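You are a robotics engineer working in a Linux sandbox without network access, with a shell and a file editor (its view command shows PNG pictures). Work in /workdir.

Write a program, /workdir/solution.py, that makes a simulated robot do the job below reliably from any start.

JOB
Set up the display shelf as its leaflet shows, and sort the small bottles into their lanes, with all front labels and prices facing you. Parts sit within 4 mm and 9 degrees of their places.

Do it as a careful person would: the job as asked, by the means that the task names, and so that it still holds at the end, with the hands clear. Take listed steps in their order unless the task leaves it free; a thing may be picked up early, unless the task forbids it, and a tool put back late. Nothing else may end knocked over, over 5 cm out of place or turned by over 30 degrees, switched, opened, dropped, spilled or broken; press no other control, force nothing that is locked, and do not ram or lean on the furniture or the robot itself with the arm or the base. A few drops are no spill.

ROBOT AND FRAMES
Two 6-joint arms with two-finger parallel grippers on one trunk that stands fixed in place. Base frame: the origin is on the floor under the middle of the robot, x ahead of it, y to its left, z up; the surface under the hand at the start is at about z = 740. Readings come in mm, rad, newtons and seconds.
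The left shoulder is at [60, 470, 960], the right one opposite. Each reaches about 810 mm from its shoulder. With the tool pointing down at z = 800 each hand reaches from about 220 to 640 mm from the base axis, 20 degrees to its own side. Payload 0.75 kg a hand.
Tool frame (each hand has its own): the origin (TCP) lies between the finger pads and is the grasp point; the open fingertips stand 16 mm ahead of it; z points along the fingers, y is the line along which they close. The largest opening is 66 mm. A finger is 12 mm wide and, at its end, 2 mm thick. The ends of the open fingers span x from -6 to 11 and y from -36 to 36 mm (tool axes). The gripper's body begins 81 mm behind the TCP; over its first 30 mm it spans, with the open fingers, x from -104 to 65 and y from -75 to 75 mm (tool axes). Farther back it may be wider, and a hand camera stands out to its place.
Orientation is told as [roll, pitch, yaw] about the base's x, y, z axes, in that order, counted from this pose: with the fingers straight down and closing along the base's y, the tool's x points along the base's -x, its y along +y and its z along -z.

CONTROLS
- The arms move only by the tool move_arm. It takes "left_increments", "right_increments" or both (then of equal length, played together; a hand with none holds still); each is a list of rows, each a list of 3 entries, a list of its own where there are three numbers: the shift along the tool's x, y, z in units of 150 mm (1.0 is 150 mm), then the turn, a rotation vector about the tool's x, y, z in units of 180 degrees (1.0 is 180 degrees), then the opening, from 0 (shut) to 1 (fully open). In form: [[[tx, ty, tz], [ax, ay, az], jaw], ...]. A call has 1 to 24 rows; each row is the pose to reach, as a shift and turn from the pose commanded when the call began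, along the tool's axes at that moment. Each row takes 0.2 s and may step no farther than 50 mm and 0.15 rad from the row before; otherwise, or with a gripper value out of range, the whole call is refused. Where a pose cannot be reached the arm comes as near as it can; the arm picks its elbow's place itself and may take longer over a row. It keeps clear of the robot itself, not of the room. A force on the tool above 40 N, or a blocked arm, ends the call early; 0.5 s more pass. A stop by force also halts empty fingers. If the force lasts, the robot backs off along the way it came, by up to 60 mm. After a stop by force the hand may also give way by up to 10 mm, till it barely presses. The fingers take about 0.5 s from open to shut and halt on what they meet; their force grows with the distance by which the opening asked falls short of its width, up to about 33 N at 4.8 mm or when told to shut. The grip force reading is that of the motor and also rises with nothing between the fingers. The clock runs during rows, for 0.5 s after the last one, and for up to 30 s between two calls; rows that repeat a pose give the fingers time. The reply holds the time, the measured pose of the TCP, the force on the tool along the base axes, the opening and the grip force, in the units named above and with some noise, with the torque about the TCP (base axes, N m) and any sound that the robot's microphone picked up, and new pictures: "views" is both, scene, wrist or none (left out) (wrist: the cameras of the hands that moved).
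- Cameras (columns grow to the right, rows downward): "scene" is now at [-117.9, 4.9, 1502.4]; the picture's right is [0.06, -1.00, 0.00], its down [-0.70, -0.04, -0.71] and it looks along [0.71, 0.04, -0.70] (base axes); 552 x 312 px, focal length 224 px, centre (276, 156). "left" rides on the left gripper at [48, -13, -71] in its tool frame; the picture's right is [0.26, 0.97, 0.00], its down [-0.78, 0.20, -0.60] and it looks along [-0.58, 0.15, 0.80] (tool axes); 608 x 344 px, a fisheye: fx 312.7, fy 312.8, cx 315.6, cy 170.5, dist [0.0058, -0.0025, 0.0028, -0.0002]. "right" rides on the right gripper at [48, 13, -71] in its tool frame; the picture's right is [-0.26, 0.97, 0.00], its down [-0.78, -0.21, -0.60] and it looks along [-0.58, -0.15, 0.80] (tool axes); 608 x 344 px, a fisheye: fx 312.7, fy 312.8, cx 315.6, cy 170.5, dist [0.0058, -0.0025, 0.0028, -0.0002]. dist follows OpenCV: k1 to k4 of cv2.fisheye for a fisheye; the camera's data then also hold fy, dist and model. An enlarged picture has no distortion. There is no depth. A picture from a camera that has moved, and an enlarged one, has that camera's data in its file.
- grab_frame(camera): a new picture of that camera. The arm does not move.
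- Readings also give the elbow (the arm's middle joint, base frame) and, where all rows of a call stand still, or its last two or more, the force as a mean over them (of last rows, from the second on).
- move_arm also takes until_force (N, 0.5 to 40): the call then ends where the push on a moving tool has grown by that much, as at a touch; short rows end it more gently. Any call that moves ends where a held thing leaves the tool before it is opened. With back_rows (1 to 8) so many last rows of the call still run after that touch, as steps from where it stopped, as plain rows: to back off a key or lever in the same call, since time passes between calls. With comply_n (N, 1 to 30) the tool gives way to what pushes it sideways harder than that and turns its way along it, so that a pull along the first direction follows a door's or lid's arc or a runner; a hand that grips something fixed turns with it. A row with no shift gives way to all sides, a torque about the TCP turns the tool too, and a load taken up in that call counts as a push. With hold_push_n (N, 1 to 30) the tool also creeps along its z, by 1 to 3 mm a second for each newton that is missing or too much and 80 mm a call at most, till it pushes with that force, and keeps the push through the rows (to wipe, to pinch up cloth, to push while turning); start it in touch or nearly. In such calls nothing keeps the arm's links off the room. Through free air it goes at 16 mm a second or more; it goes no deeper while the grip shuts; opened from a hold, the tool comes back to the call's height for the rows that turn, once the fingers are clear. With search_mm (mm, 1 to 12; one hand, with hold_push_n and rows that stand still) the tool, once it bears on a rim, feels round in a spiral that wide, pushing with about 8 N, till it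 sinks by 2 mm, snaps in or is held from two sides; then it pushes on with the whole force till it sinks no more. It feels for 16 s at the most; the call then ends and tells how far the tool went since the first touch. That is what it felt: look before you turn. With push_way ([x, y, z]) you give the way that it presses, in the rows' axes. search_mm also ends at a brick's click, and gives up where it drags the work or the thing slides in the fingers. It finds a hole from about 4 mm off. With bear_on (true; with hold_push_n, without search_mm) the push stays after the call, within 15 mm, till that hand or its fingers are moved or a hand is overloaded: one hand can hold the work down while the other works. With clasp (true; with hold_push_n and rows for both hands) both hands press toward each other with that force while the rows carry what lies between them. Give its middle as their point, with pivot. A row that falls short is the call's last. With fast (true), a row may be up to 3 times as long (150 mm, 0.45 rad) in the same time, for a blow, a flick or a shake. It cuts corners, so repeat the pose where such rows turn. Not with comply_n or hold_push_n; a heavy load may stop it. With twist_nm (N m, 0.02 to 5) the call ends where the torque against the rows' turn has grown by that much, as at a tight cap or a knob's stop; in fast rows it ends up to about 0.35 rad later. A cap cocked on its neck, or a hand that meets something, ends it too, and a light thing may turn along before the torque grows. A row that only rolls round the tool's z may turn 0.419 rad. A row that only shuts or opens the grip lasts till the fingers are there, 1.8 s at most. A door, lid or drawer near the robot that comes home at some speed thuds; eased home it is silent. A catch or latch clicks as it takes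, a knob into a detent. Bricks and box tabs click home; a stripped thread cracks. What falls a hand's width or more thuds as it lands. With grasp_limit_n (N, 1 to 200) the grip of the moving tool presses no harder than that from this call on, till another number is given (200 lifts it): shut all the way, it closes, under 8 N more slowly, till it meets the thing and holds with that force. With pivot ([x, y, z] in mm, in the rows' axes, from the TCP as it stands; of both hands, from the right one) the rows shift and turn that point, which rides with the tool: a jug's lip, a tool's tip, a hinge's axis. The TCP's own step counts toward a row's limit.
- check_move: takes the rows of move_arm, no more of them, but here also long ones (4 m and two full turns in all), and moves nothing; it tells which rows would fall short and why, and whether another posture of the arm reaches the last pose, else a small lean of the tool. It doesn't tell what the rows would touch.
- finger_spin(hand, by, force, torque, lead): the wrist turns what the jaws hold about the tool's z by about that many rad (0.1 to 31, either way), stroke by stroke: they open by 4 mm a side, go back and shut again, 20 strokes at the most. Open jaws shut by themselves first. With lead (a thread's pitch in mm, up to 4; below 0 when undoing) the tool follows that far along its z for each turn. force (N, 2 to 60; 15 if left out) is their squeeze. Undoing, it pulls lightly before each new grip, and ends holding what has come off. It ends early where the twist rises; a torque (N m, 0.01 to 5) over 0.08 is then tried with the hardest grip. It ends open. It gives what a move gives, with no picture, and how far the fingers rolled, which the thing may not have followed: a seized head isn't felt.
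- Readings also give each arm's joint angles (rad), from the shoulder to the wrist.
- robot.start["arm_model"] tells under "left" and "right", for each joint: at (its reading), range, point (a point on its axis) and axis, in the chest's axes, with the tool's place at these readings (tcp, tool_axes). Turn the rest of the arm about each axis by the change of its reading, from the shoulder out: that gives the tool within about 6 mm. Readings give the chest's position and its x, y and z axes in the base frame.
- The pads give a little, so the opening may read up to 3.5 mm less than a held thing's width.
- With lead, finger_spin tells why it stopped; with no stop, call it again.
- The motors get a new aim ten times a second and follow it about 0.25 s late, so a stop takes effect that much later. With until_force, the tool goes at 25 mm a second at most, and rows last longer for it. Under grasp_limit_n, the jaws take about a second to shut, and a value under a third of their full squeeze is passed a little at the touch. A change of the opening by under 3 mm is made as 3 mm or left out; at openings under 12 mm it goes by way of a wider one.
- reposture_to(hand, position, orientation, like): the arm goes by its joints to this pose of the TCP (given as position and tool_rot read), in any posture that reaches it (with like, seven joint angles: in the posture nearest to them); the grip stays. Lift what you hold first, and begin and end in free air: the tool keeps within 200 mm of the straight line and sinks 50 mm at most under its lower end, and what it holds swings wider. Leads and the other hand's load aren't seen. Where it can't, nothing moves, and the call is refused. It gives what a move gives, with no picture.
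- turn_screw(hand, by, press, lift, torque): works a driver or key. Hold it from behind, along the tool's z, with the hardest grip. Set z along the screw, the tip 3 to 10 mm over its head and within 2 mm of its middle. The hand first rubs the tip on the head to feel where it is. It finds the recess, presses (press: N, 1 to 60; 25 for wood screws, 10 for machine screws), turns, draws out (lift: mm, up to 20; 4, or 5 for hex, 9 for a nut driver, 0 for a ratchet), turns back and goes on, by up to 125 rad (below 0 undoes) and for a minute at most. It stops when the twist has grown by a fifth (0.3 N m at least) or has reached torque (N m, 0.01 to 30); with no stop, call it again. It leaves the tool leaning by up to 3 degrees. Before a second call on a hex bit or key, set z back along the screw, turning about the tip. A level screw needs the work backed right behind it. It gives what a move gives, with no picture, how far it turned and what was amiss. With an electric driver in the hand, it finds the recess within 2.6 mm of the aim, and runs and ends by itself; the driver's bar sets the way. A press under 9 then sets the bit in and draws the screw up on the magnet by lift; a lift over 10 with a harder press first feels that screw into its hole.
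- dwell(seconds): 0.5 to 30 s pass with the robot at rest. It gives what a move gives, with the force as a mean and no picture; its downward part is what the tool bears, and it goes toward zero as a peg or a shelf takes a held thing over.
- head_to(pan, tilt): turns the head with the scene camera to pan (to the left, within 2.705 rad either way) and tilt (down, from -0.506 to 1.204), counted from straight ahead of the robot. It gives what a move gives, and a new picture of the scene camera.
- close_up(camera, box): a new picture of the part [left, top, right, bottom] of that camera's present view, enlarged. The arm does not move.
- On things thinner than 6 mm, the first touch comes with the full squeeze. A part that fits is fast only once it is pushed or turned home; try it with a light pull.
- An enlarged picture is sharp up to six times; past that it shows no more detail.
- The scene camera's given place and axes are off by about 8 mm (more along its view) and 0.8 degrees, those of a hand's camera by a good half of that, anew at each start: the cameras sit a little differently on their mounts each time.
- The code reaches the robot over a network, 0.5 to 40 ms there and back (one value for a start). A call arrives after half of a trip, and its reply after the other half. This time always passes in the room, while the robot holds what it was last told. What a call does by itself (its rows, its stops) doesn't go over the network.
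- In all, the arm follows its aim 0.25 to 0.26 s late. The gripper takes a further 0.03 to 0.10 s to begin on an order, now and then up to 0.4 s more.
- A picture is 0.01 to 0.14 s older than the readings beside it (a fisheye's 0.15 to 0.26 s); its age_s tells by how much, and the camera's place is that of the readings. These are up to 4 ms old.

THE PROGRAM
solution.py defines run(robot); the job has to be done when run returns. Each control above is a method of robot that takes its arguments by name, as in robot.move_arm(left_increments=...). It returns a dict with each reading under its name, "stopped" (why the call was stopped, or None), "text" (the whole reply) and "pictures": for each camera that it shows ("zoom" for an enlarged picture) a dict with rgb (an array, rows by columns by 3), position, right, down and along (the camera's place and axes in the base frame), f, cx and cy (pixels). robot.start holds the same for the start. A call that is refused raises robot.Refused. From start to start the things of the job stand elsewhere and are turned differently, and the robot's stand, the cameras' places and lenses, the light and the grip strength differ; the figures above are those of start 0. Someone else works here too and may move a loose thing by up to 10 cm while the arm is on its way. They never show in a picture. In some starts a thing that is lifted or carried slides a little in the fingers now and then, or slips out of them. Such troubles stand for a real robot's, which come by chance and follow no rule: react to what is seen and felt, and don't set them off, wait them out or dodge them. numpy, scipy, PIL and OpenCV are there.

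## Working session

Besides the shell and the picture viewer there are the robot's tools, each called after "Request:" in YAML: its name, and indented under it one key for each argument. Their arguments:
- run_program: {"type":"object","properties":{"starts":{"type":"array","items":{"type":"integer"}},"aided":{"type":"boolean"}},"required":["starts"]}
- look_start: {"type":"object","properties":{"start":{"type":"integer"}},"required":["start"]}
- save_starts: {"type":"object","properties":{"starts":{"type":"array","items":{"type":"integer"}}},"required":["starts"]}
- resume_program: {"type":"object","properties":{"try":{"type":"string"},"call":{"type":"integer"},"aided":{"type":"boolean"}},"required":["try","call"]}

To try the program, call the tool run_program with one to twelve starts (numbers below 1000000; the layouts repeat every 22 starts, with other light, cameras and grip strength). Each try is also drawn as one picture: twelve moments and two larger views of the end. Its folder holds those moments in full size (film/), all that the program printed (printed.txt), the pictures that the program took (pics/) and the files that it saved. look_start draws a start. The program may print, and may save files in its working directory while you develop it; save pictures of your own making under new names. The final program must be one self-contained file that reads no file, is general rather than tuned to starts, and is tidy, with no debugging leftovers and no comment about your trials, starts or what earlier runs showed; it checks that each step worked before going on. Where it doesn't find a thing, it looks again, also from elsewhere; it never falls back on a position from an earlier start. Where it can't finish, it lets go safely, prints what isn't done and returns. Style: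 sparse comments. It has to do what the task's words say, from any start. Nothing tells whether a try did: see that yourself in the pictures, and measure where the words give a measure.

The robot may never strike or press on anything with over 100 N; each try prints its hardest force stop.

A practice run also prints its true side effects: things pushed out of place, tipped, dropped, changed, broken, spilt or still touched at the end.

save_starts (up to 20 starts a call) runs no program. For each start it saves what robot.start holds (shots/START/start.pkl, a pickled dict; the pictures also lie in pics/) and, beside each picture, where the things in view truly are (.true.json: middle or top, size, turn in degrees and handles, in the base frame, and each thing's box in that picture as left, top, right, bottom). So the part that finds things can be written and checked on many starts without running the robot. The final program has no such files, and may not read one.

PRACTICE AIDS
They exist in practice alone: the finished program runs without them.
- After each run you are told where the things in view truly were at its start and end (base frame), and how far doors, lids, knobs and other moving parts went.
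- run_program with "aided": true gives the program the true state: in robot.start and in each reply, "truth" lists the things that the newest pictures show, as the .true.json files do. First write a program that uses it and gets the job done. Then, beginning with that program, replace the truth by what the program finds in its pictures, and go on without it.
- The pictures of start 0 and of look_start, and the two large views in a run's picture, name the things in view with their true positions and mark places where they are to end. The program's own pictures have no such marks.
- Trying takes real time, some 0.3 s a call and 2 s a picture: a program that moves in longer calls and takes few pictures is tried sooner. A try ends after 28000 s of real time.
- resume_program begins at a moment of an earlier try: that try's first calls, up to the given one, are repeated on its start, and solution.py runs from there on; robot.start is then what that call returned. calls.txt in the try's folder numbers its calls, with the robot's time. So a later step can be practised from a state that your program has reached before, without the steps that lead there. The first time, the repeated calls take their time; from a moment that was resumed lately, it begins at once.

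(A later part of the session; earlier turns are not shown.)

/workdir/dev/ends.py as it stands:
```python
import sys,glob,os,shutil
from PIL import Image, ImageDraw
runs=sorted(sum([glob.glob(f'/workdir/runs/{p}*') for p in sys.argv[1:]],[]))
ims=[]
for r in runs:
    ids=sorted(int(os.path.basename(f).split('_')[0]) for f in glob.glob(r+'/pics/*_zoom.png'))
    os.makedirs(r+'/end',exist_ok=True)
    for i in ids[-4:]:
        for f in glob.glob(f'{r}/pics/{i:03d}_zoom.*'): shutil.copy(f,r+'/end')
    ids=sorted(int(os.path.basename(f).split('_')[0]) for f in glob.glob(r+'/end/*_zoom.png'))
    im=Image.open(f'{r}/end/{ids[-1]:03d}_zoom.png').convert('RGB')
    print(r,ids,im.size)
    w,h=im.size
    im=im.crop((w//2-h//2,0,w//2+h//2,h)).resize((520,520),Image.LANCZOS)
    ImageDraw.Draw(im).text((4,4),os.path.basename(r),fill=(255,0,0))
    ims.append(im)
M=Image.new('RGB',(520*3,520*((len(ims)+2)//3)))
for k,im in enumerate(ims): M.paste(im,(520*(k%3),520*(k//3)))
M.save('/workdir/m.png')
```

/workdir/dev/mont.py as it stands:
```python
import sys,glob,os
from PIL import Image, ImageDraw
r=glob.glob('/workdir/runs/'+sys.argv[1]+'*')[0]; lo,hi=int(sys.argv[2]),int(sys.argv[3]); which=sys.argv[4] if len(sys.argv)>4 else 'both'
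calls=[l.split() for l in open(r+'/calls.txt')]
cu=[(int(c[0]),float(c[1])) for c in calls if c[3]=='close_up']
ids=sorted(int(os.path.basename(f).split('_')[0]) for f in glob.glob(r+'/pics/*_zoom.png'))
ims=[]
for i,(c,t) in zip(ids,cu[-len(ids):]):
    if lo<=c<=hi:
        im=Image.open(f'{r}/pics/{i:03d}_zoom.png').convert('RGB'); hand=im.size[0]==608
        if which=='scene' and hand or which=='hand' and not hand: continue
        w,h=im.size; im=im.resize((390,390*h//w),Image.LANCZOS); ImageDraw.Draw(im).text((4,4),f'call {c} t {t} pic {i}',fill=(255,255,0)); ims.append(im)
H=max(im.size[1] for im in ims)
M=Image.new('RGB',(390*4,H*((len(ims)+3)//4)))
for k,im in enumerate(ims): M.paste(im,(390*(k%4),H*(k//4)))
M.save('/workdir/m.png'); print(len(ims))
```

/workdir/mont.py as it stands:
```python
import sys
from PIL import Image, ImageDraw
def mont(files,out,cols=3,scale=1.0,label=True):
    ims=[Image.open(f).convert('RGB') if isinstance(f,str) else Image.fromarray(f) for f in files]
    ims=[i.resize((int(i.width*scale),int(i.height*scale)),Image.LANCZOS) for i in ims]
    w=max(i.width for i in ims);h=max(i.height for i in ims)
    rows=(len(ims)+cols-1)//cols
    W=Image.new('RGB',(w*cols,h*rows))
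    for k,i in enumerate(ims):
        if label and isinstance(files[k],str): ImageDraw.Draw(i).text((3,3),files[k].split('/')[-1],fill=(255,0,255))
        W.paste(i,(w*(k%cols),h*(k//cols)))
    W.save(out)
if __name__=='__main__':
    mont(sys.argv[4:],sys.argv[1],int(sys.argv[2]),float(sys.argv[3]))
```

View /workdir/m.png

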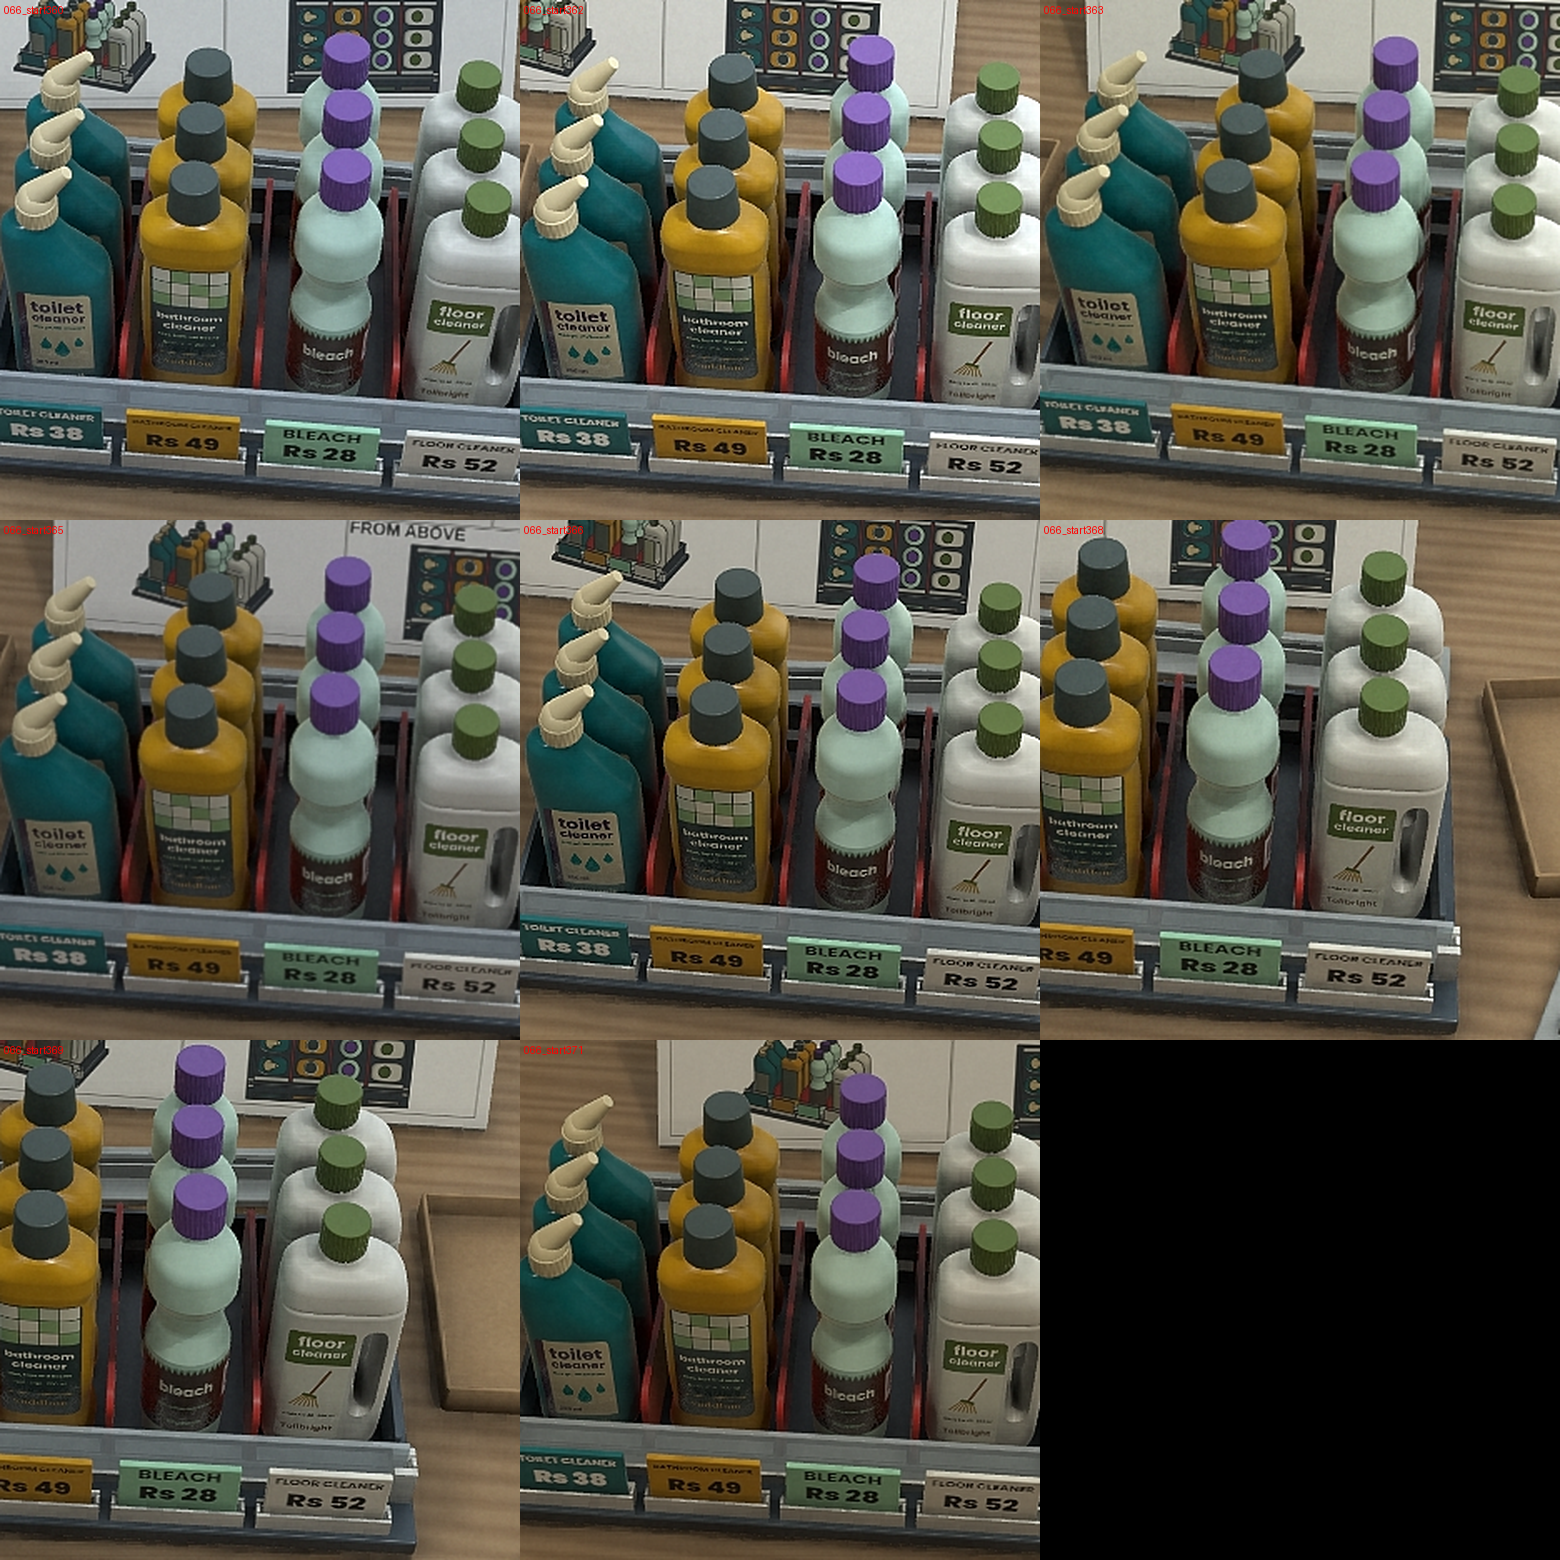

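Request:
run_program:
  starts: [374,386,389,392,372,373,375,378,381,383]

```text
start 374: the program ran to its end; ended at 1485 s after 1188 calls; force stops 0; side effects: none; picture: runs/067_start374/film.png
truly, at the start (base frame, mm): lane divider middle [298.0, 275.0, 775.0], turned -107.0 degrees; lane divider middle [330.0, 265.0, 775.0], turned -107.0 degrees; lane divider middle [363.0, 255.0, 775.0], turned -107.0 degrees; front guard middle [679.0, 76.0, 768.0], turned -88.0 degrees; toilet cleaner ticket middle [436.0, -294.0, 771.0], turned -96.0 degrees; bathroom cleaner ticket middle [399.0, -193.0, 771.0], turned -96.0 degrees; bleach ticket middle [389.0, -288.0, 771.0], turned -96.0 degrees; floor cleaner ticket middle [447.0, -198.0, 771.0], turned -96.0 degrees; small bleach bottle middle [573.0, 516.0, 837.0], turned 53.0 degrees; small toilet cleaner bottle middle [578.0, 429.0, 829.0], turned -79.0 degrees; small floor cleaner bottle middle [582.0, 340.0, 829.0], turned 85.0 degrees; small bathroom cleaner bottle middle [651.0, 520.0, 829.0], turned -101.0 degrees; small toilet cleaner bottle middle [656.0, 431.0, 829.0], turned 108.0 degrees; small bleach bottle middle [660.0, 344.0, 837.0], turned -157.0 degrees; small bathroom cleaner bottle middle [567.0, -182.0, 829.0], turned 95.0 degrees; small floor cleaner bottle middle [565.0, -270.0, 829.0], turned -101.0 degrees
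truly, at the end (base frame, mm): lane divider middle [546.0, 143.0, 783.0], turned -180.0 degrees; lane divider middle [545.0, 65.0, 783.0], turned -180.0 degrees; lane divider middle [546.0, -13.0, 783.0], turned 0.0 degrees; front guard middle [458.0, 65.0, 776.0], turned -90.0 degrees; toilet cleaner ticket middle [433.0, 182.0, 779.0], turned -90.0 degrees; bathroom cleaner ticket middle [433.0, 105.0, 779.0], turned -90.0 degrees; bleach ticket middle [433.0, 26.0, 779.0], turned -90.0 degrees; floor cleaner ticket middle [434.0, -52.0, 779.0], turned -90.0 degrees; small bleach bottle middle [593.0, 26.0, 849.0], turned -88.0 degrees; small toilet cleaner bottle middle [593.0, 182.0, 841.0], turned -87.0 degrees; small floor cleaner bottle middle [496.0, -52.0, 842.0], turned -89.0 degrees; small bathroom cleaner bottle middle [591.0, 104.0, 841.0], turned -90.0 degrees; small toilet cleaner bottle middle [496.0, 183.0, 841.0], turned -87.0 degrees; small bleach bottle middle [545.0, 26.0, 849.0], turned -91.0 degrees; small bathroom cleaner bottle middle [494.0, 103.0, 841.0], turned 90.0 degrees; small floor cleaner bottle middle [593.0, -51.0, 842.0], turned -89.0 degrees
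Trouble: the left arm stopped: stopped in row 7 (left hand): the held thing left the tool; the commanded pose is now the measured one.
Trouble: the right arm stopped: stopped in row 7 (right hand): the held thing left the tool; the commanded pose is now the measured one.
The display is set up.

start 386: the program ran to its end; ended at 1535 s after 1229 calls; force stops 0; side effects: none; picture: runs/067_start386/film.png
truly, at the start (base frame, mm): lane divider middle [393.0, 374.0, 775.0], turned -90.0 degrees; lane divider middle [427.0, 374.0, 775.0], turned -90.0 degrees; lane divider middle [461.0, 374.0, 775.0], turned -90.0 degrees; front guard middle [682.0, 80.0, 768.0], turned -89.0 degrees; toilet cleaner ticket middle [384.0, -265.0, 771.0], turned -74.0 degrees; bathroom cleaner ticket middle [312.0, -186.0, 771.0], turned -74.0 degrees; bleach ticket middle [338.0, -278.0, 771.0], turned -74.0 degrees; floor cleaner ticket middle [359.0, -173.0, 771.0], turned -74.0 degrees; small bleach bottle middle [571.0, 501.0, 837.0], turned 58.0 degrees; small toilet cleaner bottle middle [583.0, 416.0, 829.0], turned -74.0 degrees; small floor cleaner bottle middle [596.0, 327.0, 829.0], turned 90.0 degrees; small bathroom cleaner bottle middle [648.0, 513.0, 829.0], turned -96.0 degrees; small toilet cleaner bottle middle [661.0, 425.0, 829.0], turned 113.0 degrees; small bleach bottle middle [674.0, 339.0, 837.0], turned -152.0 degrees; small bathroom cleaner bottle middle [585.0, -172.0, 829.0], turned 94.0 degrees; small floor cleaner bottle middle [582.0, -260.0, 829.0], turned -102.0 degrees
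truly, at the end (base frame, mm): lane divider middle [546.0, 143.0, 783.0], turned 180.0 degrees; lane divider middle [546.0, 65.0, 783.0], turned 0.0 degrees; lane divider middle [546.0, -13.0, 783.0], turned 0.0 degrees; front guard middle [458.0, 66.0, 776.0], turned -90.0 degrees; toilet cleaner ticket middle [433.0, 181.0, 779.0], turned -90.0 degrees; bathroom cleaner ticket middle [433.0, 104.0, 779.0], turned -90.0 degrees; bleach ticket middle [433.0, 27.0, 779.0], turned -90.0 degrees; floor cleaner ticket middle [433.0, -51.0, 779.0], turned -90.0 degrees; small bleach bottle middle [593.0, 26.0, 849.0], turned -86.0 degrees; small toilet cleaner bottle middle [591.0, 182.0, 841.0], turned -88.0 degrees; small floor cleaner bottle middle [497.0, -51.0, 842.0], turned -88.0 degrees; small bathroom cleaner bottle middle [595.0, 102.0, 841.0], turned -91.0 degrees; small toilet cleaner bottle middle [543.0, 182.0, 841.0], turned -89.0 degrees; small bleach bottle middle [498.0, 27.0, 849.0], turned -90.0 degrees; small bathroom cleaner bottle middle [498.0, 105.0, 841.0], turned -90.0 degrees; small floor cleaner bottle middle [593.0, -53.0, 842.0], turned -90.0 degrees
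The display is set up.

start 389: the program ran to its end; ended at 2272 s after 1589 calls; force stops 0; side effects: none; picture: runs/067_start389/film.png
truly, at the start (base frame, mm): lane divider middle [379.0, 423.0, 775.0], turned -71.0 degrees; lane divider middle [411.0, 434.0, 775.0], turned -71.0 degrees; lane divider middle [443.0, 445.0, 775.0], turned -71.0 degrees; front guard middle [688.0, 143.0, 768.0], turned -85.0 degrees; toilet cleaner ticket middle [431.0, -232.0, 771.0], turned -99.0 degrees; bathroom cleaner ticket middle [399.0, -130.0, 771.0], turned -99.0 degrees; bleach ticket middle [384.0, -224.0, 771.0], turned -99.0 degrees; floor cleaner ticket middle [446.0, -137.0, 771.0], turned -99.0 degrees; small bleach bottle middle [579.0, 558.0, 837.0], turned 51.0 degrees; small toilet cleaner bottle middle [580.0, 471.0, 829.0], turned -81.0 degrees; small floor cleaner bottle middle [581.0, 382.0, 829.0], turned 83.0 degrees; small bathroom cleaner bottle middle [657.0, 559.0, 829.0], turned -103.0 degrees; small toilet cleaner bottle middle [659.0, 469.0, 829.0], turned 106.0 degrees; small bleach bottle middle [659.0, 383.0, 837.0], turned -159.0 degrees; small bathroom cleaner bottle middle [568.0, -123.0, 829.0], turned 96.0 degrees; small floor cleaner bottle middle [568.0, -210.0, 829.0], turned -100.0 degrees
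truly, at the end (base frame, mm): lane divider middle [545.0, 193.0, 783.0], turned -180.0 degrees; lane divider middle [545.0, 115.0, 783.0], turned 0.0 degrees; lane divider middle [545.0, 37.0, 783.0], turned 0.0 degrees; front guard middle [458.0, 115.0, 776.0], turned -90.0 degrees; toilet cleaner ticket middle [434.0, 232.0, 779.0], turned -90.0 degrees; bathroom cleaner ticket middle [433.0, 153.0, 779.0], turned -90.0 degrees; bleach ticket middle [433.0, 76.0, 779.0], turned -90.0 degrees; floor cleaner ticket middle [433.0, -2.0, 779.0], turned -90.0 degrees; small bleach bottle middle [593.0, 76.0, 849.0], turned -89.0 degrees; small toilet cleaner bottle middle [593.0, 232.0, 841.0], turned -88.0 degrees; small floor cleaner bottle middle [230.0, -93.0, 760.0], turned -29.0 degrees; small bathroom cleaner bottle middle [593.0, 153.0, 841.0], turned -91.0 degrees; small toilet cleaner bottle middle [546.0, 232.0, 841.0], turned -87.0 degrees; small bleach bottle middle [545.0, 76.0, 849.0], turned -90.0 degrees; small bathroom cleaner bottle middle [546.0, 154.0, 841.0], turned -90.0 degrees; small floor cleaner bottle middle [594.0, -2.0, 842.0], turned -89.0 degrees
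Trouble: the right arm stopped: stopped in row 5 (right hand): the held thing left the tool; the commanded pose is now the measured one.
Trouble: the right arm stopped: stopped in row 8 (right hand): the held thing left the tool; the commanded pose is now the measured one.
Trouble: no floor cleaner can be brought in the front of lane 4.
Trouble: the floor cleaner is not where it was.
Trouble: no floor cleaner can be brought in the front of lane 4.
Trouble: the floor cleaner is not where it was.
Trouble: no floor cleaner can be brought in the front of lane 4.
Trouble: no floor cleaner can be brought in the front of lane 4.
Trouble: no floor cleaner can be brought in the front of lane 4.
Trouble: no floor cleaner can be brought in the front of lane 4.
Stopped: the floor cleaner does not get in the front of lane 4.
Not done: the floor cleaner in the front of lane 4.

start 392: the program ran to its end; ended at 1495 s after 1246 calls; force stops 0; side effects: none; picture: runs/067_start392/film.png
truly, at the start (base frame, mm): lane divider middle [405.0, 450.0, 775.0], turned -116.0 degrees; lane divider middle [435.0, 435.0, 775.0], turned -116.0 degrees; lane divider middle [466.0, 420.0, 775.0], turned -116.0 degrees; front guard middle [692.0, 133.0, 768.0], turned -87.0 degrees; toilet cleaner ticket middle [457.0, -238.0, 771.0], turned -79.0 degrees; bathroom cleaner ticket middle [392.0, -153.0, 771.0], turned -79.0 degrees; bleach ticket middle [410.0, -247.0, 771.0], turned -79.0 degrees; floor cleaner ticket middle [439.0, -143.0, 771.0], turned -79.0 degrees; small bleach bottle middle [604.0, 564.0, 837.0], turned 50.0 degrees; small toilet cleaner bottle middle [604.0, 477.0, 829.0], turned -82.0 degrees; small floor cleaner bottle middle [604.0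, 388.0, 829.0], turned 82.0 degrees; small bathroom cleaner bottle middle [682.0, 563.0, 829.0], turned -104.0 degrees; small toilet cleaner bottle middle [682.0, 474.0, 829.0], turned 105.0 degrees; small bleach bottle middle [682.0, 387.0, 837.0], turned -160.0 degrees; small bathroom cleaner bottle middle [579.0, -134.0, 829.0], turned 101.0 degrees; small floor cleaner bottle middle [587.0, -221.0, 829.0], turned -95.0 degrees
truly, at the end (base frame, mm): lane divider middle [544.0, 193.0, 783.0], turned 0.0 degrees; lane divider middle [545.0, 115.0, 783.0], turned 0.0 degrees; lane divider middle [544.0, 37.0, 783.0], turned 0.0 degrees; front guard middle [458.0, 115.0, 776.0], turned -90.0 degrees; toilet cleaner ticket middle [433.0, 232.0, 779.0], turned -90.0 degrees; bathroom cleaner ticket middle [433.0, 154.0, 779.0], turned -90.0 degrees; bleach ticket middle [433.0, 77.0, 779.0], turned -90.0 degrees; floor cleaner ticket middle [433.0, -2.0, 779.0], turned -90.0 degrees; small bleach bottle middle [593.0, 76.0, 849.0], turned -89.0 degrees; small toilet cleaner bottle middle [591.0, 233.0, 841.0], turned -88.0 degrees; small floor cleaner bottle middle [498.0, -1.0, 842.0], turned -88.0 degrees; small bathroom cleaner bottle middle [591.0, 154.0, 841.0], turned -90.0 degrees; small toilet cleaner bottle middle [498.0, 232.0, 841.0], turned -87.0 degrees; small bleach bottle middle [545.0, 76.0, 849.0], turned -91.0 degrees; small bathroom cleaner bottle middle [544.0, 154.0, 841.0], turned -90.0 degrees; small floor cleaner bottle middle [594.0, -2.0, 842.0], turned -88.0 degrees
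The display is set up.

start 372: the program ran to its end; ended at 1327 s after 1071 calls; force stops 0; side effects: none; picture: runs/067_start372/film.png
truly, at the start (base frame, mm): lane divider middle [316.0, 384.0, 775.0], turned -103.0 degrees; lane divider middle [349.0, 376.0, 775.0], turned -103.0 degrees; lane divider middle [382.0, 368.0, 775.0], turned -103.0 degrees; front guard middle [625.0, 83.0, 768.0], turned -90.0 degrees; toilet cleaner ticket middle [343.0, -304.0, 771.0], turned -117.0 degrees; bathroom cleaner ticket middle [344.0, -196.0, 771.0], turned -117.0 degrees; bleach ticket middle [300.0, -281.0, 771.0], turned -117.0 degrees; floor cleaner ticket middle [387.0, -218.0, 771.0], turned -117.0 degrees; small bleach bottle middle [517.0, 512.0, 837.0], turned 56.0 degrees; small toilet cleaner bottle middle [526.0, 426.0, 829.0], turned -76.0 degrees; small floor cleaner bottle middle [536.0, 337.0, 829.0], turned 88.0 degrees; small bathroom cleaner bottle middle [594.0, 520.0, 829.0], turned -98.0 degrees; small toilet cleaner bottle middle [605.0, 432.0, 829.0], turned 111.0 degrees; small bleach bottle middle [614.0, 345.0, 837.0], turned -154.0 degrees; small bathroom cleaner bottle middle [531.0, -189.0, 829.0], turned 93.0 degrees; small floor cleaner bottle middle [526.0, -277.0, 829.0], turned -103.0 degrees
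truly, at the end (base frame, mm): lane divider middle [496.0, 143.0, 783.0], turned 0.0 degrees; lane divider middle [496.0, 65.0, 783.0], turned 0.0 degrees; lane divider middle [496.0, -13.0, 783.0], turned 0.0 degrees; front guard middle [408.0, 65.0, 776.0], turned -90.0 degrees; toilet cleaner ticket middle [383.0, 182.0, 779.0], turned -90.0 degrees; bathroom cleaner ticket middle [383.0, 105.0, 779.0], turned -90.0 degrees; bleach ticket middle [384.0, 27.0, 779.0], turned -90.0 degrees; floor cleaner ticket middle [383.0, -51.0, 779.0], turned -90.0 degrees; small bleach bottle middle [542.0, 26.0, 849.0], turned -90.0 degrees; small toilet cleaner bottle middle [542.0, 182.0, 841.0], turned -87.0 degrees; small floor cleaner bottle middle [447.0, -53.0, 842.0], turned -90.0 degrees; small bathroom cleaner bottle middle [541.0, 104.0, 841.0], turned -90.0 degrees; small toilet cleaner bottle middle [494.0, 180.0, 841.0], turned -89.0 degrees; small bleach bottle middle [495.0, 25.0, 849.0], turned -90.0 degrees; small bathroom cleaner bottle middle [448.0, 105.0, 841.0], turned -91.0 degrees; small floor cleaner bottle middle [542.0, -53.0, 842.0], turned -89.0 degrees
The display is set up.

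start 373: the program ran to its end; ended at 1474 s after 1161 calls; force stops 0; side effects: none; picture: runs/067_start373/film.png
truly, at the start (base frame, mm): lane divider middle [376.0, 331.0, 775.0], turned -96.0 degrees; lane divider middle [410.0, 327.0, 775.0], turned -96.0 degrees; lane divider middle [443.0, 324.0, 775.0], turned -96.0 degrees; front guard middle [635.0, 15.0, 768.0], turned -87.0 degrees; toilet cleaner ticket middle [355.0, -322.0, 771.0], turned -101.0 degrees; bathroom cleaner ticket middle [325.0, -219.0, 771.0], turned -101.0 degrees; bleach ticket middle [307.0, -313.0, 771.0], turned -101.0 degrees; floor cleaner ticket middle [373.0, -228.0, 771.0], turned -101.0 degrees; small bleach bottle middle [547.0, 441.0, 837.0], turned 50.0 degrees; small toilet cleaner bottle middle [547.0, 354.0, 829.0], turned -82.0 degrees; small floor cleaner bottle middle [547.0, 265.0, 829.0], turned 82.0 degrees; small bathroom cleaner bottle middle [625.0, 441.0, 829.0], turned -104.0 degrees; small toilet cleaner bottle middle [626.0, 352.0, 829.0], turned 105.0 degrees; small bleach bottle middle [625.0, 265.0, 837.0], turned -160.0 degrees; small bathroom cleaner bottle middle [526.0, -230.0, 829.0], turned 97.0 degrees; small floor cleaner bottle middle [528.0, -318.0, 829.0], turned -99.0 degrees
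truly, at the end (base frame, mm): lane divider middle [495.0, 93.0, 783.0], turned -180.0 degrees; lane divider middle [496.0, -63.0, 783.0], turned 0.0 degrees; lane divider middle [495.0, 15.0, 783.0], turned -180.0 degrees; front guard middle [408.0, 16.0, 776.0], turned -90.0 degrees; toilet cleaner ticket middle [383.0, 133.0, 779.0], turned -90.0 degrees; bathroom cleaner ticket middle [383.0, 54.0, 779.0], turned -90.0 degrees; bleach ticket middle [383.0, -23.0, 779.0], turned -90.0 degrees; floor cleaner ticket middle [383.0, -101.0, 779.0], turned -90.0 degrees; small bleach bottle middle [543.0, -24.0, 849.0], turned -88.0 degrees; small toilet cleaner bottle middle [542.0, 132.0, 841.0], turned -87.0 degrees; small floor cleaner bottle middle [445.0, -102.0, 842.0], turned -93.0 degrees; small bathroom cleaner bottle middle [496.0, 54.0, 841.0], turned -90.0 degrees; small toilet cleaner bottle middle [495.0, 132.0, 841.0], turned -88.0 degrees; small bleach bottle middle [447.0, -24.0, 849.0], turned -87.0 degrees; small bathroom cleaner bottle middle [448.0, 54.0, 841.0], turned -91.0 degrees; small floor cleaner bottle middle [544.0, -101.0, 842.0], turned -89.0 degrees
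Trouble: the left arm stopped: stopped in row 13 (left hand): the held thing left the tool; the commanded pose is now the measured one.
Trouble: the right arm stopped: stopped in row 8 (right hand): the held thing left the tool; the commanded pose is now the measured one.
The display is set up.

start 375: the program ran to its end; ended at 1458 s after 1141 calls; force stops 0; side effects: none; picture: runs/067_start375/film.png
truly, at the start (base frame, mm): lane divider middle [267.0, 258.0, 775.0], turned -91.0 degrees; lane divider middle [301.0, 258.0, 775.0], turned -91.0 degrees; lane divider middle [335.0, 257.0, 775.0], turned -91.0 degrees; front guard middle [644.0, 61.0, 768.0], turned -94.0 degrees; toilet cleaner ticket middle [410.0, -286.0, 771.0], turned -104.0 degrees; bathroom cleaner ticket middle [386.0, -181.0, 771.0], turned -104.0 degrees; bleach ticket middle [363.0, -274.0, 771.0], turned -104.0 degrees; floor cleaner ticket middle [433.0, -193.0, 771.0], turned -104.0 degrees; small bleach bottle middle [524.0, 525.0, 837.0], turned 49.0 degrees; small toilet cleaner bottle middle [523.0, 438.0, 829.0], turned -83.0 degrees; small floor cleaner bottle middle [523.0, 348.0, 829.0], turned 81.0 degrees; small bathroom cleaner bottle middle [602.0, 524.0, 829.0], turned -105.0 degrees; small toilet cleaner bottle middle [602.0, 435.0, 829.0], turned 104.0 degrees; small bleach bottle middle [601.0, 348.0, 837.0], turned -161.0 degrees; small bathroom cleaner bottle middle [547.0, -196.0, 829.0], turned 97.0 degrees; small floor cleaner bottle middle [548.0, -283.0, 829.0], turned -99.0 degrees
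truly, at the end (base frame, mm): lane divider middle [496.0, 142.0, 783.0], turned 0.0 degrees; lane divider middle [495.0, 65.0, 783.0], turned 180.0 degrees; lane divider middle [495.0, -14.0, 783.0], turned 0.0 degrees; front guard middle [408.0, 64.0, 776.0], turned -90.0 degrees; toilet cleaner ticket middle [383.0, 182.0, 779.0], turned -90.0 degrees; bathroom cleaner ticket middle [383.0, 104.0, 779.0], turned -90.0 degrees; bleach ticket middle [383.0, 26.0, 779.0], turned -90.0 degrees; floor cleaner ticket middle [383.0, -52.0, 779.0], turned -90.0 degrees; small bleach bottle middle [542.0, 26.0, 849.0], turned -92.0 degrees; small toilet cleaner bottle middle [543.0, 182.0, 841.0], turned -87.0 degrees; small floor cleaner bottle middle [446.0, -52.0, 842.0], turned -91.0 degrees; small bathroom cleaner bottle middle [496.0, 105.0, 841.0], turned -90.0 degrees; small toilet cleaner bottle middle [494.0, 181.0, 841.0], turned -90.0 degrees; small bleach bottle middle [495.0, 25.0, 849.0], turned -89.0 degrees; small bathroom cleaner bottle middle [447.0, 104.0, 841.0], turned -91.0 degrees; small floor cleaner bottle middle [544.0, -52.0, 842.0], turned -89.0 degrees
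Trouble: the right arm stopped: stopped in row 8 (right hand): the held thing left the tool; the commanded pose is now the measured one.
The display is set up.

start 378: the program ran to its end; ended at 1382 s after 1140 calls; force stops 0; side effects: none; picture: runs/067_start378/film.png
truly, at the start (base frame, mm): lane divider middle [359.0, 380.0, 775.0], turned -93.0 degrees; lane divider middle [393.0, 378.0, 775.0], turned -93.0 degrees; lane divider middle [427.0, 377.0, 775.0], turned -93.0 degrees; front guard middle [642.0, 86.0, 768.0], turned -84.0 degrees; toilet cleaner ticket middle [386.0, -266.0, 771.0], turned -75.0 degrees; bathroom cleaner ticket middle [315.0, -185.0, 771.0], turned -75.0 degrees; bleach ticket middle [340.0, -278.0, 771.0], turned -75.0 degrees; floor cleaner ticket middle [361.0, -173.0, 771.0], turned -75.0 degrees; small bleach bottle middle [537.0, 521.0, 837.0], turned 49.0 degrees; small toilet cleaner bottle middle [535.0, 434.0, 829.0], turned -83.0 degrees; small floor cleaner bottle middle [534.0, 345.0, 829.0], turned 81.0 degrees; small bathroom cleaner bottle middle [615.0, 520.0, 829.0], turned -105.0 degrees; small toilet cleaner bottle middle [614.0, 430.0, 829.0], turned 104.0 degrees; small bleach bottle middle [612.0, 344.0, 837.0], turned -161.0 degrees; small bathroom cleaner bottle middle [540.0, -192.0, 829.0], turned 98.0 degrees; small floor cleaner bottle middle [543.0, -279.0, 829.0], turned -98.0 degrees
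truly, at the end (base frame, mm): lane divider middle [495.0, -13.0, 783.0], turned 0.0 degrees; lane divider middle [494.0, 143.0, 783.0], turned 180.0 degrees; lane divider middle [496.0, 65.0, 783.0], turned 180.0 degrees; front guard middle [408.0, 65.0, 776.0], turned -90.0 degrees; toilet cleaner ticket middle [383.0, 182.0, 779.0], turned -90.0 degrees; bathroom cleaner ticket middle [383.0, 104.0, 779.0], turned -90.0 degrees; bleach ticket middle [383.0, 26.0, 779.0], turned -90.0 degrees; floor cleaner ticket middle [383.0, -52.0, 779.0], turned -90.0 degrees; small bleach bottle middle [494.0, 26.0, 849.0], turned -92.0 degrees; small toilet cleaner bottle middle [542.0, 182.0, 841.0], turned -88.0 degrees; small floor cleaner bottle middle [448.0, -53.0, 842.0], turned -89.0 degrees; small bathroom cleaner bottle middle [495.0, 104.0, 841.0], turned -90.0 degrees; small toilet cleaner bottle middle [495.0, 182.0, 841.0], turned -87.0 degrees; small bleach bottle middle [543.0, 25.0, 849.0], turned -89.0 degrees; small bathroom cleaner bottle middle [447.0, 103.0, 841.0], turned -91.0 degrees; small floor cleaner bottle middle [544.0, -51.0, 842.0], turned -89.0 degrees
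Trouble: the right arm cannot reach its aim.
The display is set up.

start 381: the program ran to its end; ended at 1375 s after 1121 calls; force stops 0; side effects: none; picture: runs/067_start381/film.png
truly, at the start (base frame, mm): lane divider middle [386.0, 389.0, 775.0], turned -96.0 degrees; lane divider middle [420.0, 385.0, 775.0], turned -96.0 degrees; lane divider middle [454.0, 381.0, 775.0], turned -96.0 degrees; front guard middle [641.0, 57.0, 768.0], turned -86.0 degrees; toilet cleaner ticket middle [358.0, -310.0, 771.0], turned -115.0 degrees; bathroom cleaner ticket middle [355.0, -203.0, 771.0], turned -115.0 degrees; bleach ticket middle [315.0, -290.0, 771.0], turned -115.0 degrees; floor cleaner ticket middle [398.0, -223.0, 771.0], turned -115.0 degrees; small bleach bottle middle [541.0, 516.0, 837.0], turned 56.0 degrees; small toilet cleaner bottle middle [550.0, 429.0, 829.0], turned -76.0 degrees; small floor cleaner bottle middle [559.0, 340.0, 829.0], turned 88.0 degrees; small bathroom cleaner bottle middle [619.0, 523.0, 829.0], turned -98.0 degrees; small toilet cleaner bottle middle [628.0, 435.0, 829.0], turned 111.0 degrees; small bleach bottle middle [636.0, 348.0, 837.0], turned -154.0 degrees; small bathroom cleaner bottle middle [539.0, -180.0, 829.0], turned 96.0 degrees; small floor cleaner bottle middle [539.0, -268.0, 829.0], turned -100.0 degrees
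truly, at the end (base frame, mm): lane divider middle [494.0, 143.0, 783.0], turned -180.0 degrees; lane divider middle [494.0, 65.0, 783.0], turned 180.0 degrees; lane divider middle [495.0, -13.0, 783.0], turned 180.0 degrees; front guard middle [408.0, 65.0, 776.0], turned -90.0 degrees; toilet cleaner ticket middle [383.0, 182.0, 779.0], turned -90.0 degrees; bathroom cleaner ticket middle [383.0, 105.0, 779.0], turned -90.0 degrees; bleach ticket middle [383.0, 26.0, 779.0], turned -90.0 degrees; floor cleaner ticket middle [383.0, -51.0, 779.0], turned -90.0 degrees; small bleach bottle middle [542.0, 26.0, 849.0], turned -92.0 degrees; small toilet cleaner bottle middle [543.0, 182.0, 841.0], turned -87.0 degrees; small floor cleaner bottle middle [447.0, -52.0, 842.0], turned -88.0 degrees; small bathroom cleaner bottle middle [541.0, 104.0, 841.0], turned -89.0 degrees; small toilet cleaner bottle middle [494.0, 182.0, 841.0], turned -89.0 degrees; small bleach bottle middle [495.0, 25.0, 849.0], turned -89.0 degrees; small bathroom cleaner bottle middle [447.0, 104.0, 841.0], turned -91.0 degrees; small floor cleaner bottle middle [545.0, -51.0, 842.0], turned -90.0 degrees
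Trouble: the right arm stopped: stopped in row 8 (right hand): the held thing left the tool; the commanded pose is now the measured one.
The display is set up.

start 383: the program ran to its end; ended at 1378 s after 1111 calls; force stops 0; side effects: none; picture: runs/067_start383/film.png
truly, at the start (base frame, mm): lane divider middle [299.0, 365.0, 775.0], turned -77.0 degrees; lane divider middle [332.0, 373.0, 775.0], turned -77.0 degrees; lane divider middle [365.0, 381.0, 775.0], turned -77.0 degrees; front guard middle [652.0, 99.0, 768.0], turned -92.0 degrees; toilet cleaner ticket middle [435.0, -320.0, 771.0], turned -86.0 degrees; bathroom cleaner ticket middle [381.0, -227.0, 771.0], turned -86.0 degrees; bleach ticket middle [387.0, -323.0, 771.0], turned -86.0 degrees; floor cleaner ticket middle [429.0, -224.0, 771.0], turned -86.0 degrees; small bleach bottle middle [557.0, 515.0, 837.0], turned 52.0 degrees; small toilet cleaner bottle middle [559.0, 428.0, 829.0], turned -80.0 degrees; small floor cleaner bottle middle [562.0, 339.0, 829.0], turned 84.0 degrees; small bathroom cleaner bottle middle [635.0, 517.0, 829.0], turned -102.0 degrees; small toilet cleaner bottle middle [638.0, 428.0, 829.0], turned 107.0 degrees; small bleach bottle middle [640.0, 341.0, 837.0], turned -158.0 degrees; small bathroom cleaner bottle middle [553.0, -181.0, 829.0], turned 95.0 degrees; small floor cleaner bottle middle [551.0, -269.0, 829.0], turned -101.0 degrees
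truly, at the end (base frame, mm): lane divider middle [496.0, 143.0, 783.0], turned 0.0 degrees; lane divider middle [496.0, -13.0, 783.0], turned 0.0 degrees; lane divider middle [496.0, 65.0, 783.0], turned 180.0 degrees; front guard middle [408.0, 65.0, 776.0], turned -90.0 degrees; toilet cleaner ticket middle [384.0, 181.0, 779.0], turned -90.0 degrees; bathroom cleaner ticket middle [383.0, 104.0, 779.0], turned -90.0 degrees; bleach ticket middle [383.0, 26.0, 779.0], turned -90.0 degrees; floor cleaner ticket middle [383.0, -51.0, 779.0], turned -90.0 degrees; small bleach bottle middle [544.0, 26.0, 849.0], turned -91.0 degrees; small toilet cleaner bottle middle [543.0, 182.0, 841.0], turned -87.0 degrees; small floor cleaner bottle middle [447.0, -53.0, 842.0], turned -88.0 degrees; small bathroom cleaner bottle middle [543.0, 104.0, 841.0], turned -90.0 degrees; small toilet cleaner bottle middle [494.0, 183.0, 841.0], turned -89.0 degrees; small bleach bottle middle [494.0, 26.0, 849.0], turned -89.0 degrees; small bathroom cleaner bottle middle [447.0, 104.0, 841.0], turned -91.0 degrees; small floor cleaner bottle middle [543.0, -52.0, 842.0], turned -90.0 degrees
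Trouble: the left arm stopped: stopped in row 8 (left hand): the held thing left the tool; the commanded pose is now the measured one.
Trouble: the right arm stopped: stopped in row 8 (right hand): the held thing left the tool; the commanded pose is now the measured one.
The display is set up.
```

```bash
cd /workdir; python3 dev/ends.py 067 >/dev/null; ls runs/067_start374 runs/067_start374/pics | head -20; ls runs/067_start374/pics | wc -l; head -5 runs/067_start374/calls.txt | cut -c1-200; grep -n "left the tool" runs/067_start3{74,89}/calls.txt | cut -c1-220
```

```text
runs/067_start374:
calls.txt
end
film
film.png
pics
printed.txt
solution.py

runs/067_start374/pics:
000_left.json
000_left.png
000_right.json
000_right.png
000_scene.json
000_scene.png
001_scene.json
001_scene.png
010_zoom.json
010_zoom.png
1176
1 1.1 s head_to
2 3.3 s move_arm
3 6.6 s move_arm
4 7.3 s reposture_to
5 9.5 s move_arm
```

View /workdir/m.png

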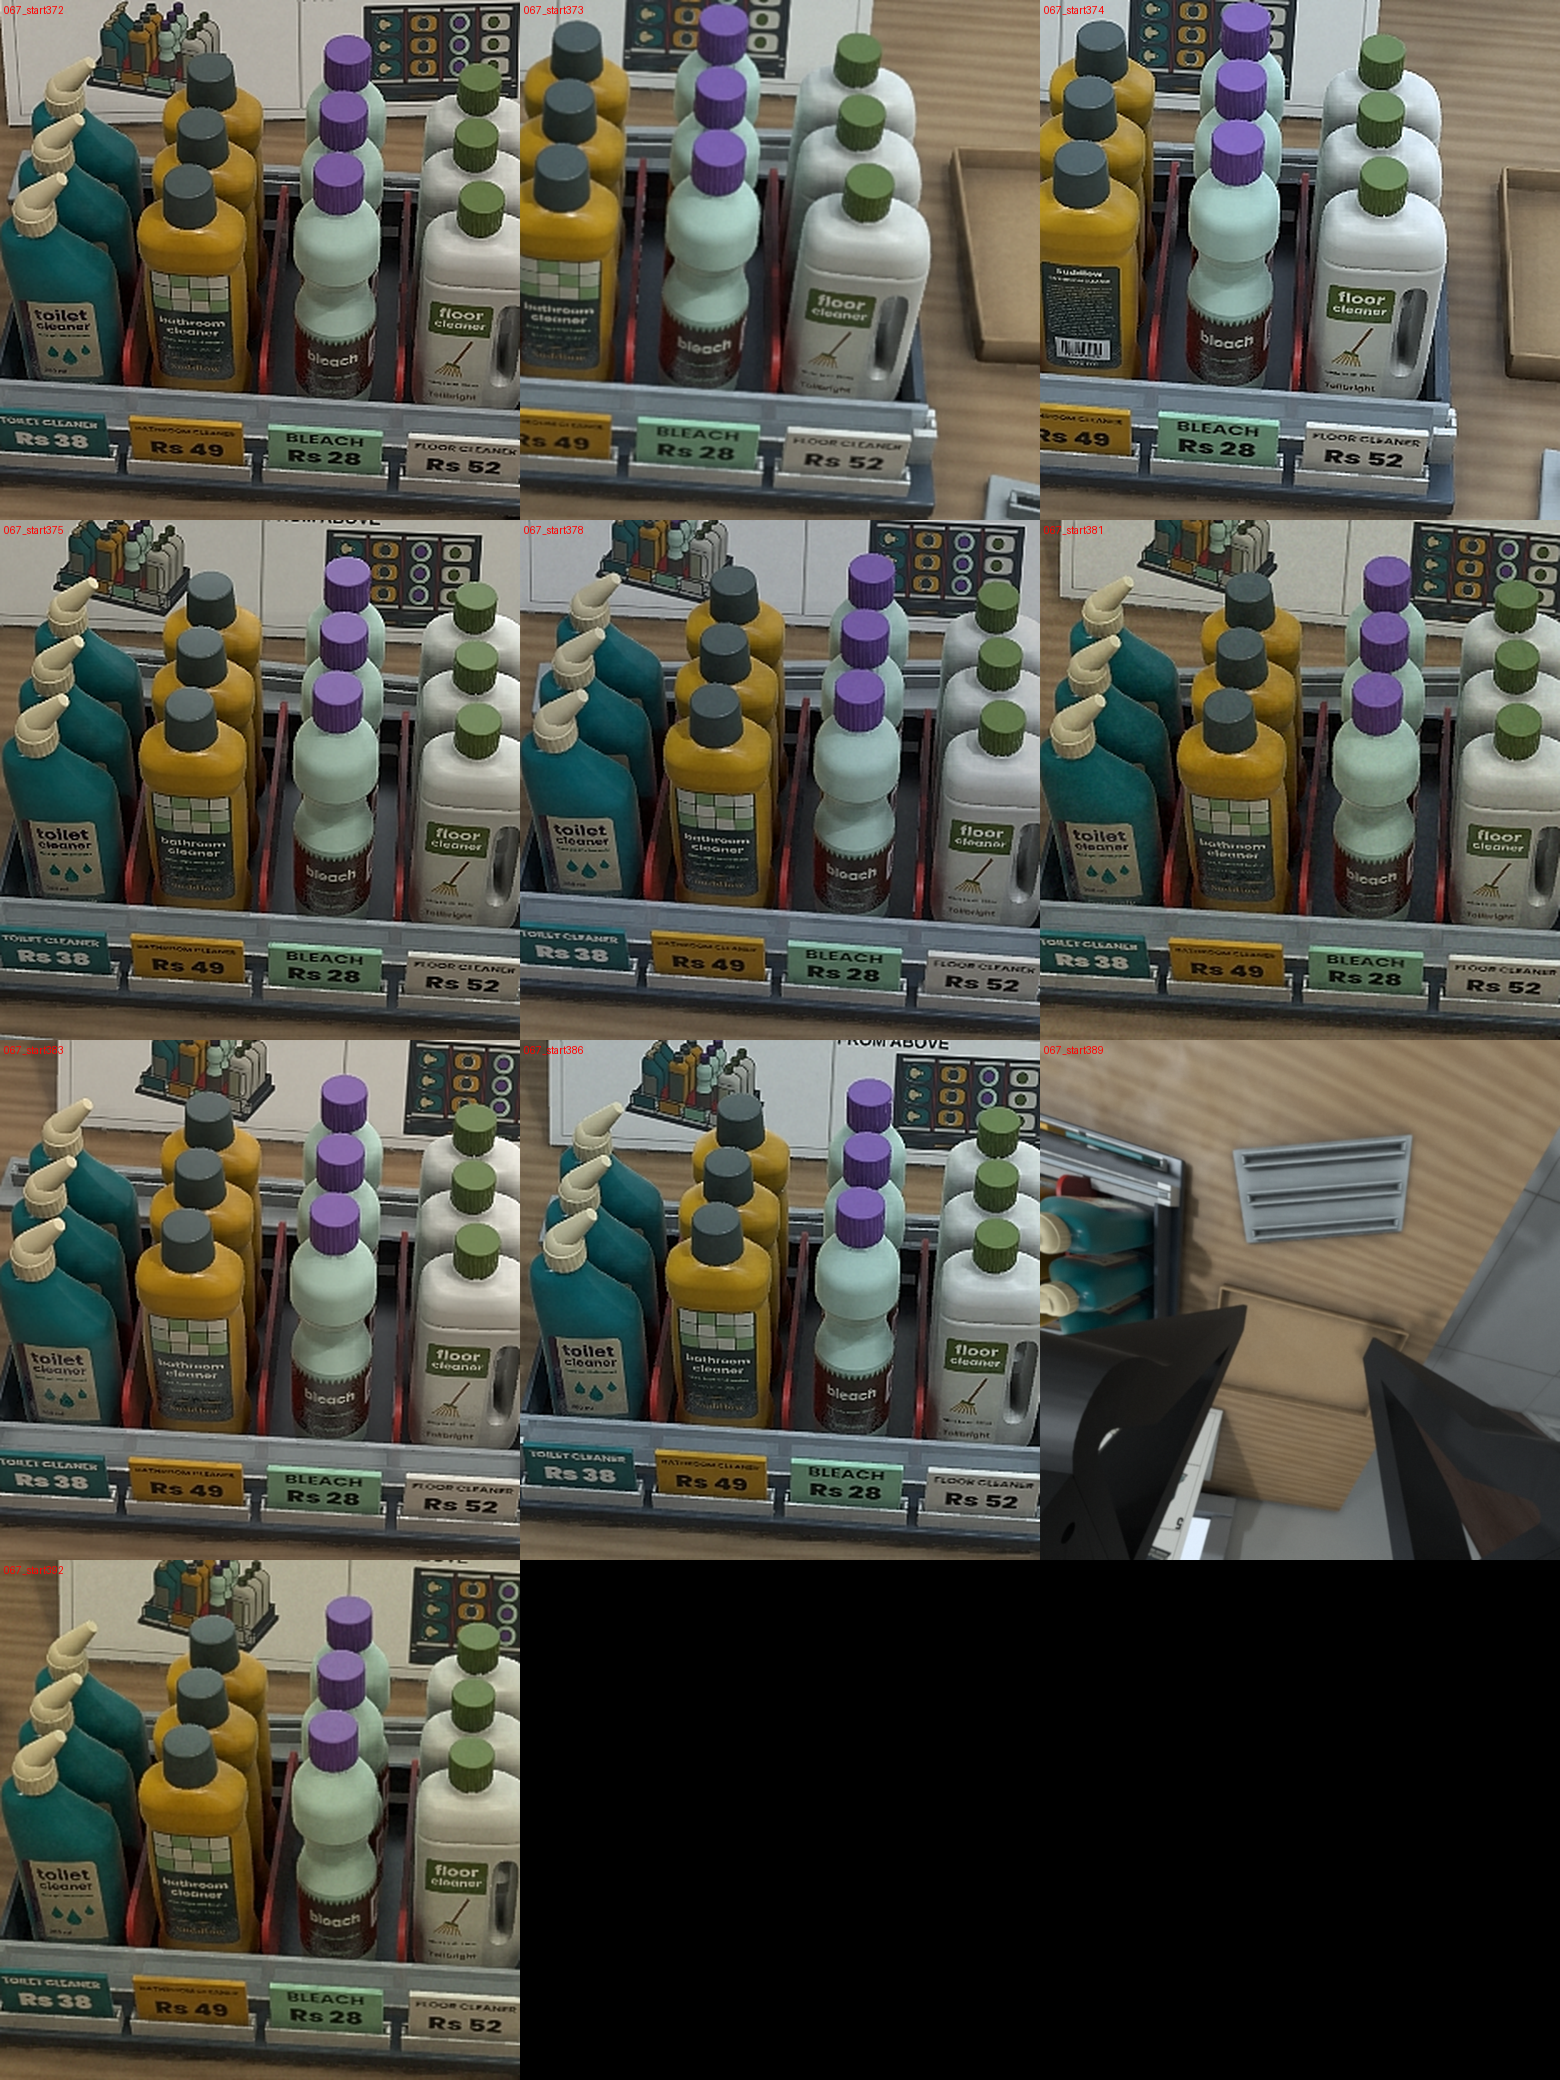

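```bash
cd /workdir; for r in 067_start374 067_start389; do echo $r; awk '{print $1,$2,$4}' runs/$r/calls.txt | awk '{if($3=="close_up"){n++; if(n==1)s=$1" "$2} else {if(n>=6)print "  burst",s,n; n=0}}' | tr '\n' ';'; echo; done; grep -v "move_arm$\|close_up$\|reposture_to$" runs/067_start374/calls.txt | head
```

```text
067_start374
  burst 8 14.8 38;  burst 800 1012.5 20;  burst 960 1221.2 19;
067_start389
  burst 8 12.1 39;  burst 790 961.6 19;  burst 1131 1372.6 12;  burst 1330 1617.2 26;  burst 1376 1776.2 27;  burst 1411 1852.7 28;  burst 1454 1973.7 27;  burst 1487 2040.7 28;  burst 1525 2148.3 27;  burst 1556 2199.3 28;
1 1.1 s head_to
```

```bash
cd /workdir; python3 dev/mont.py 067_start374 792 850 scene
```

```text
28
```

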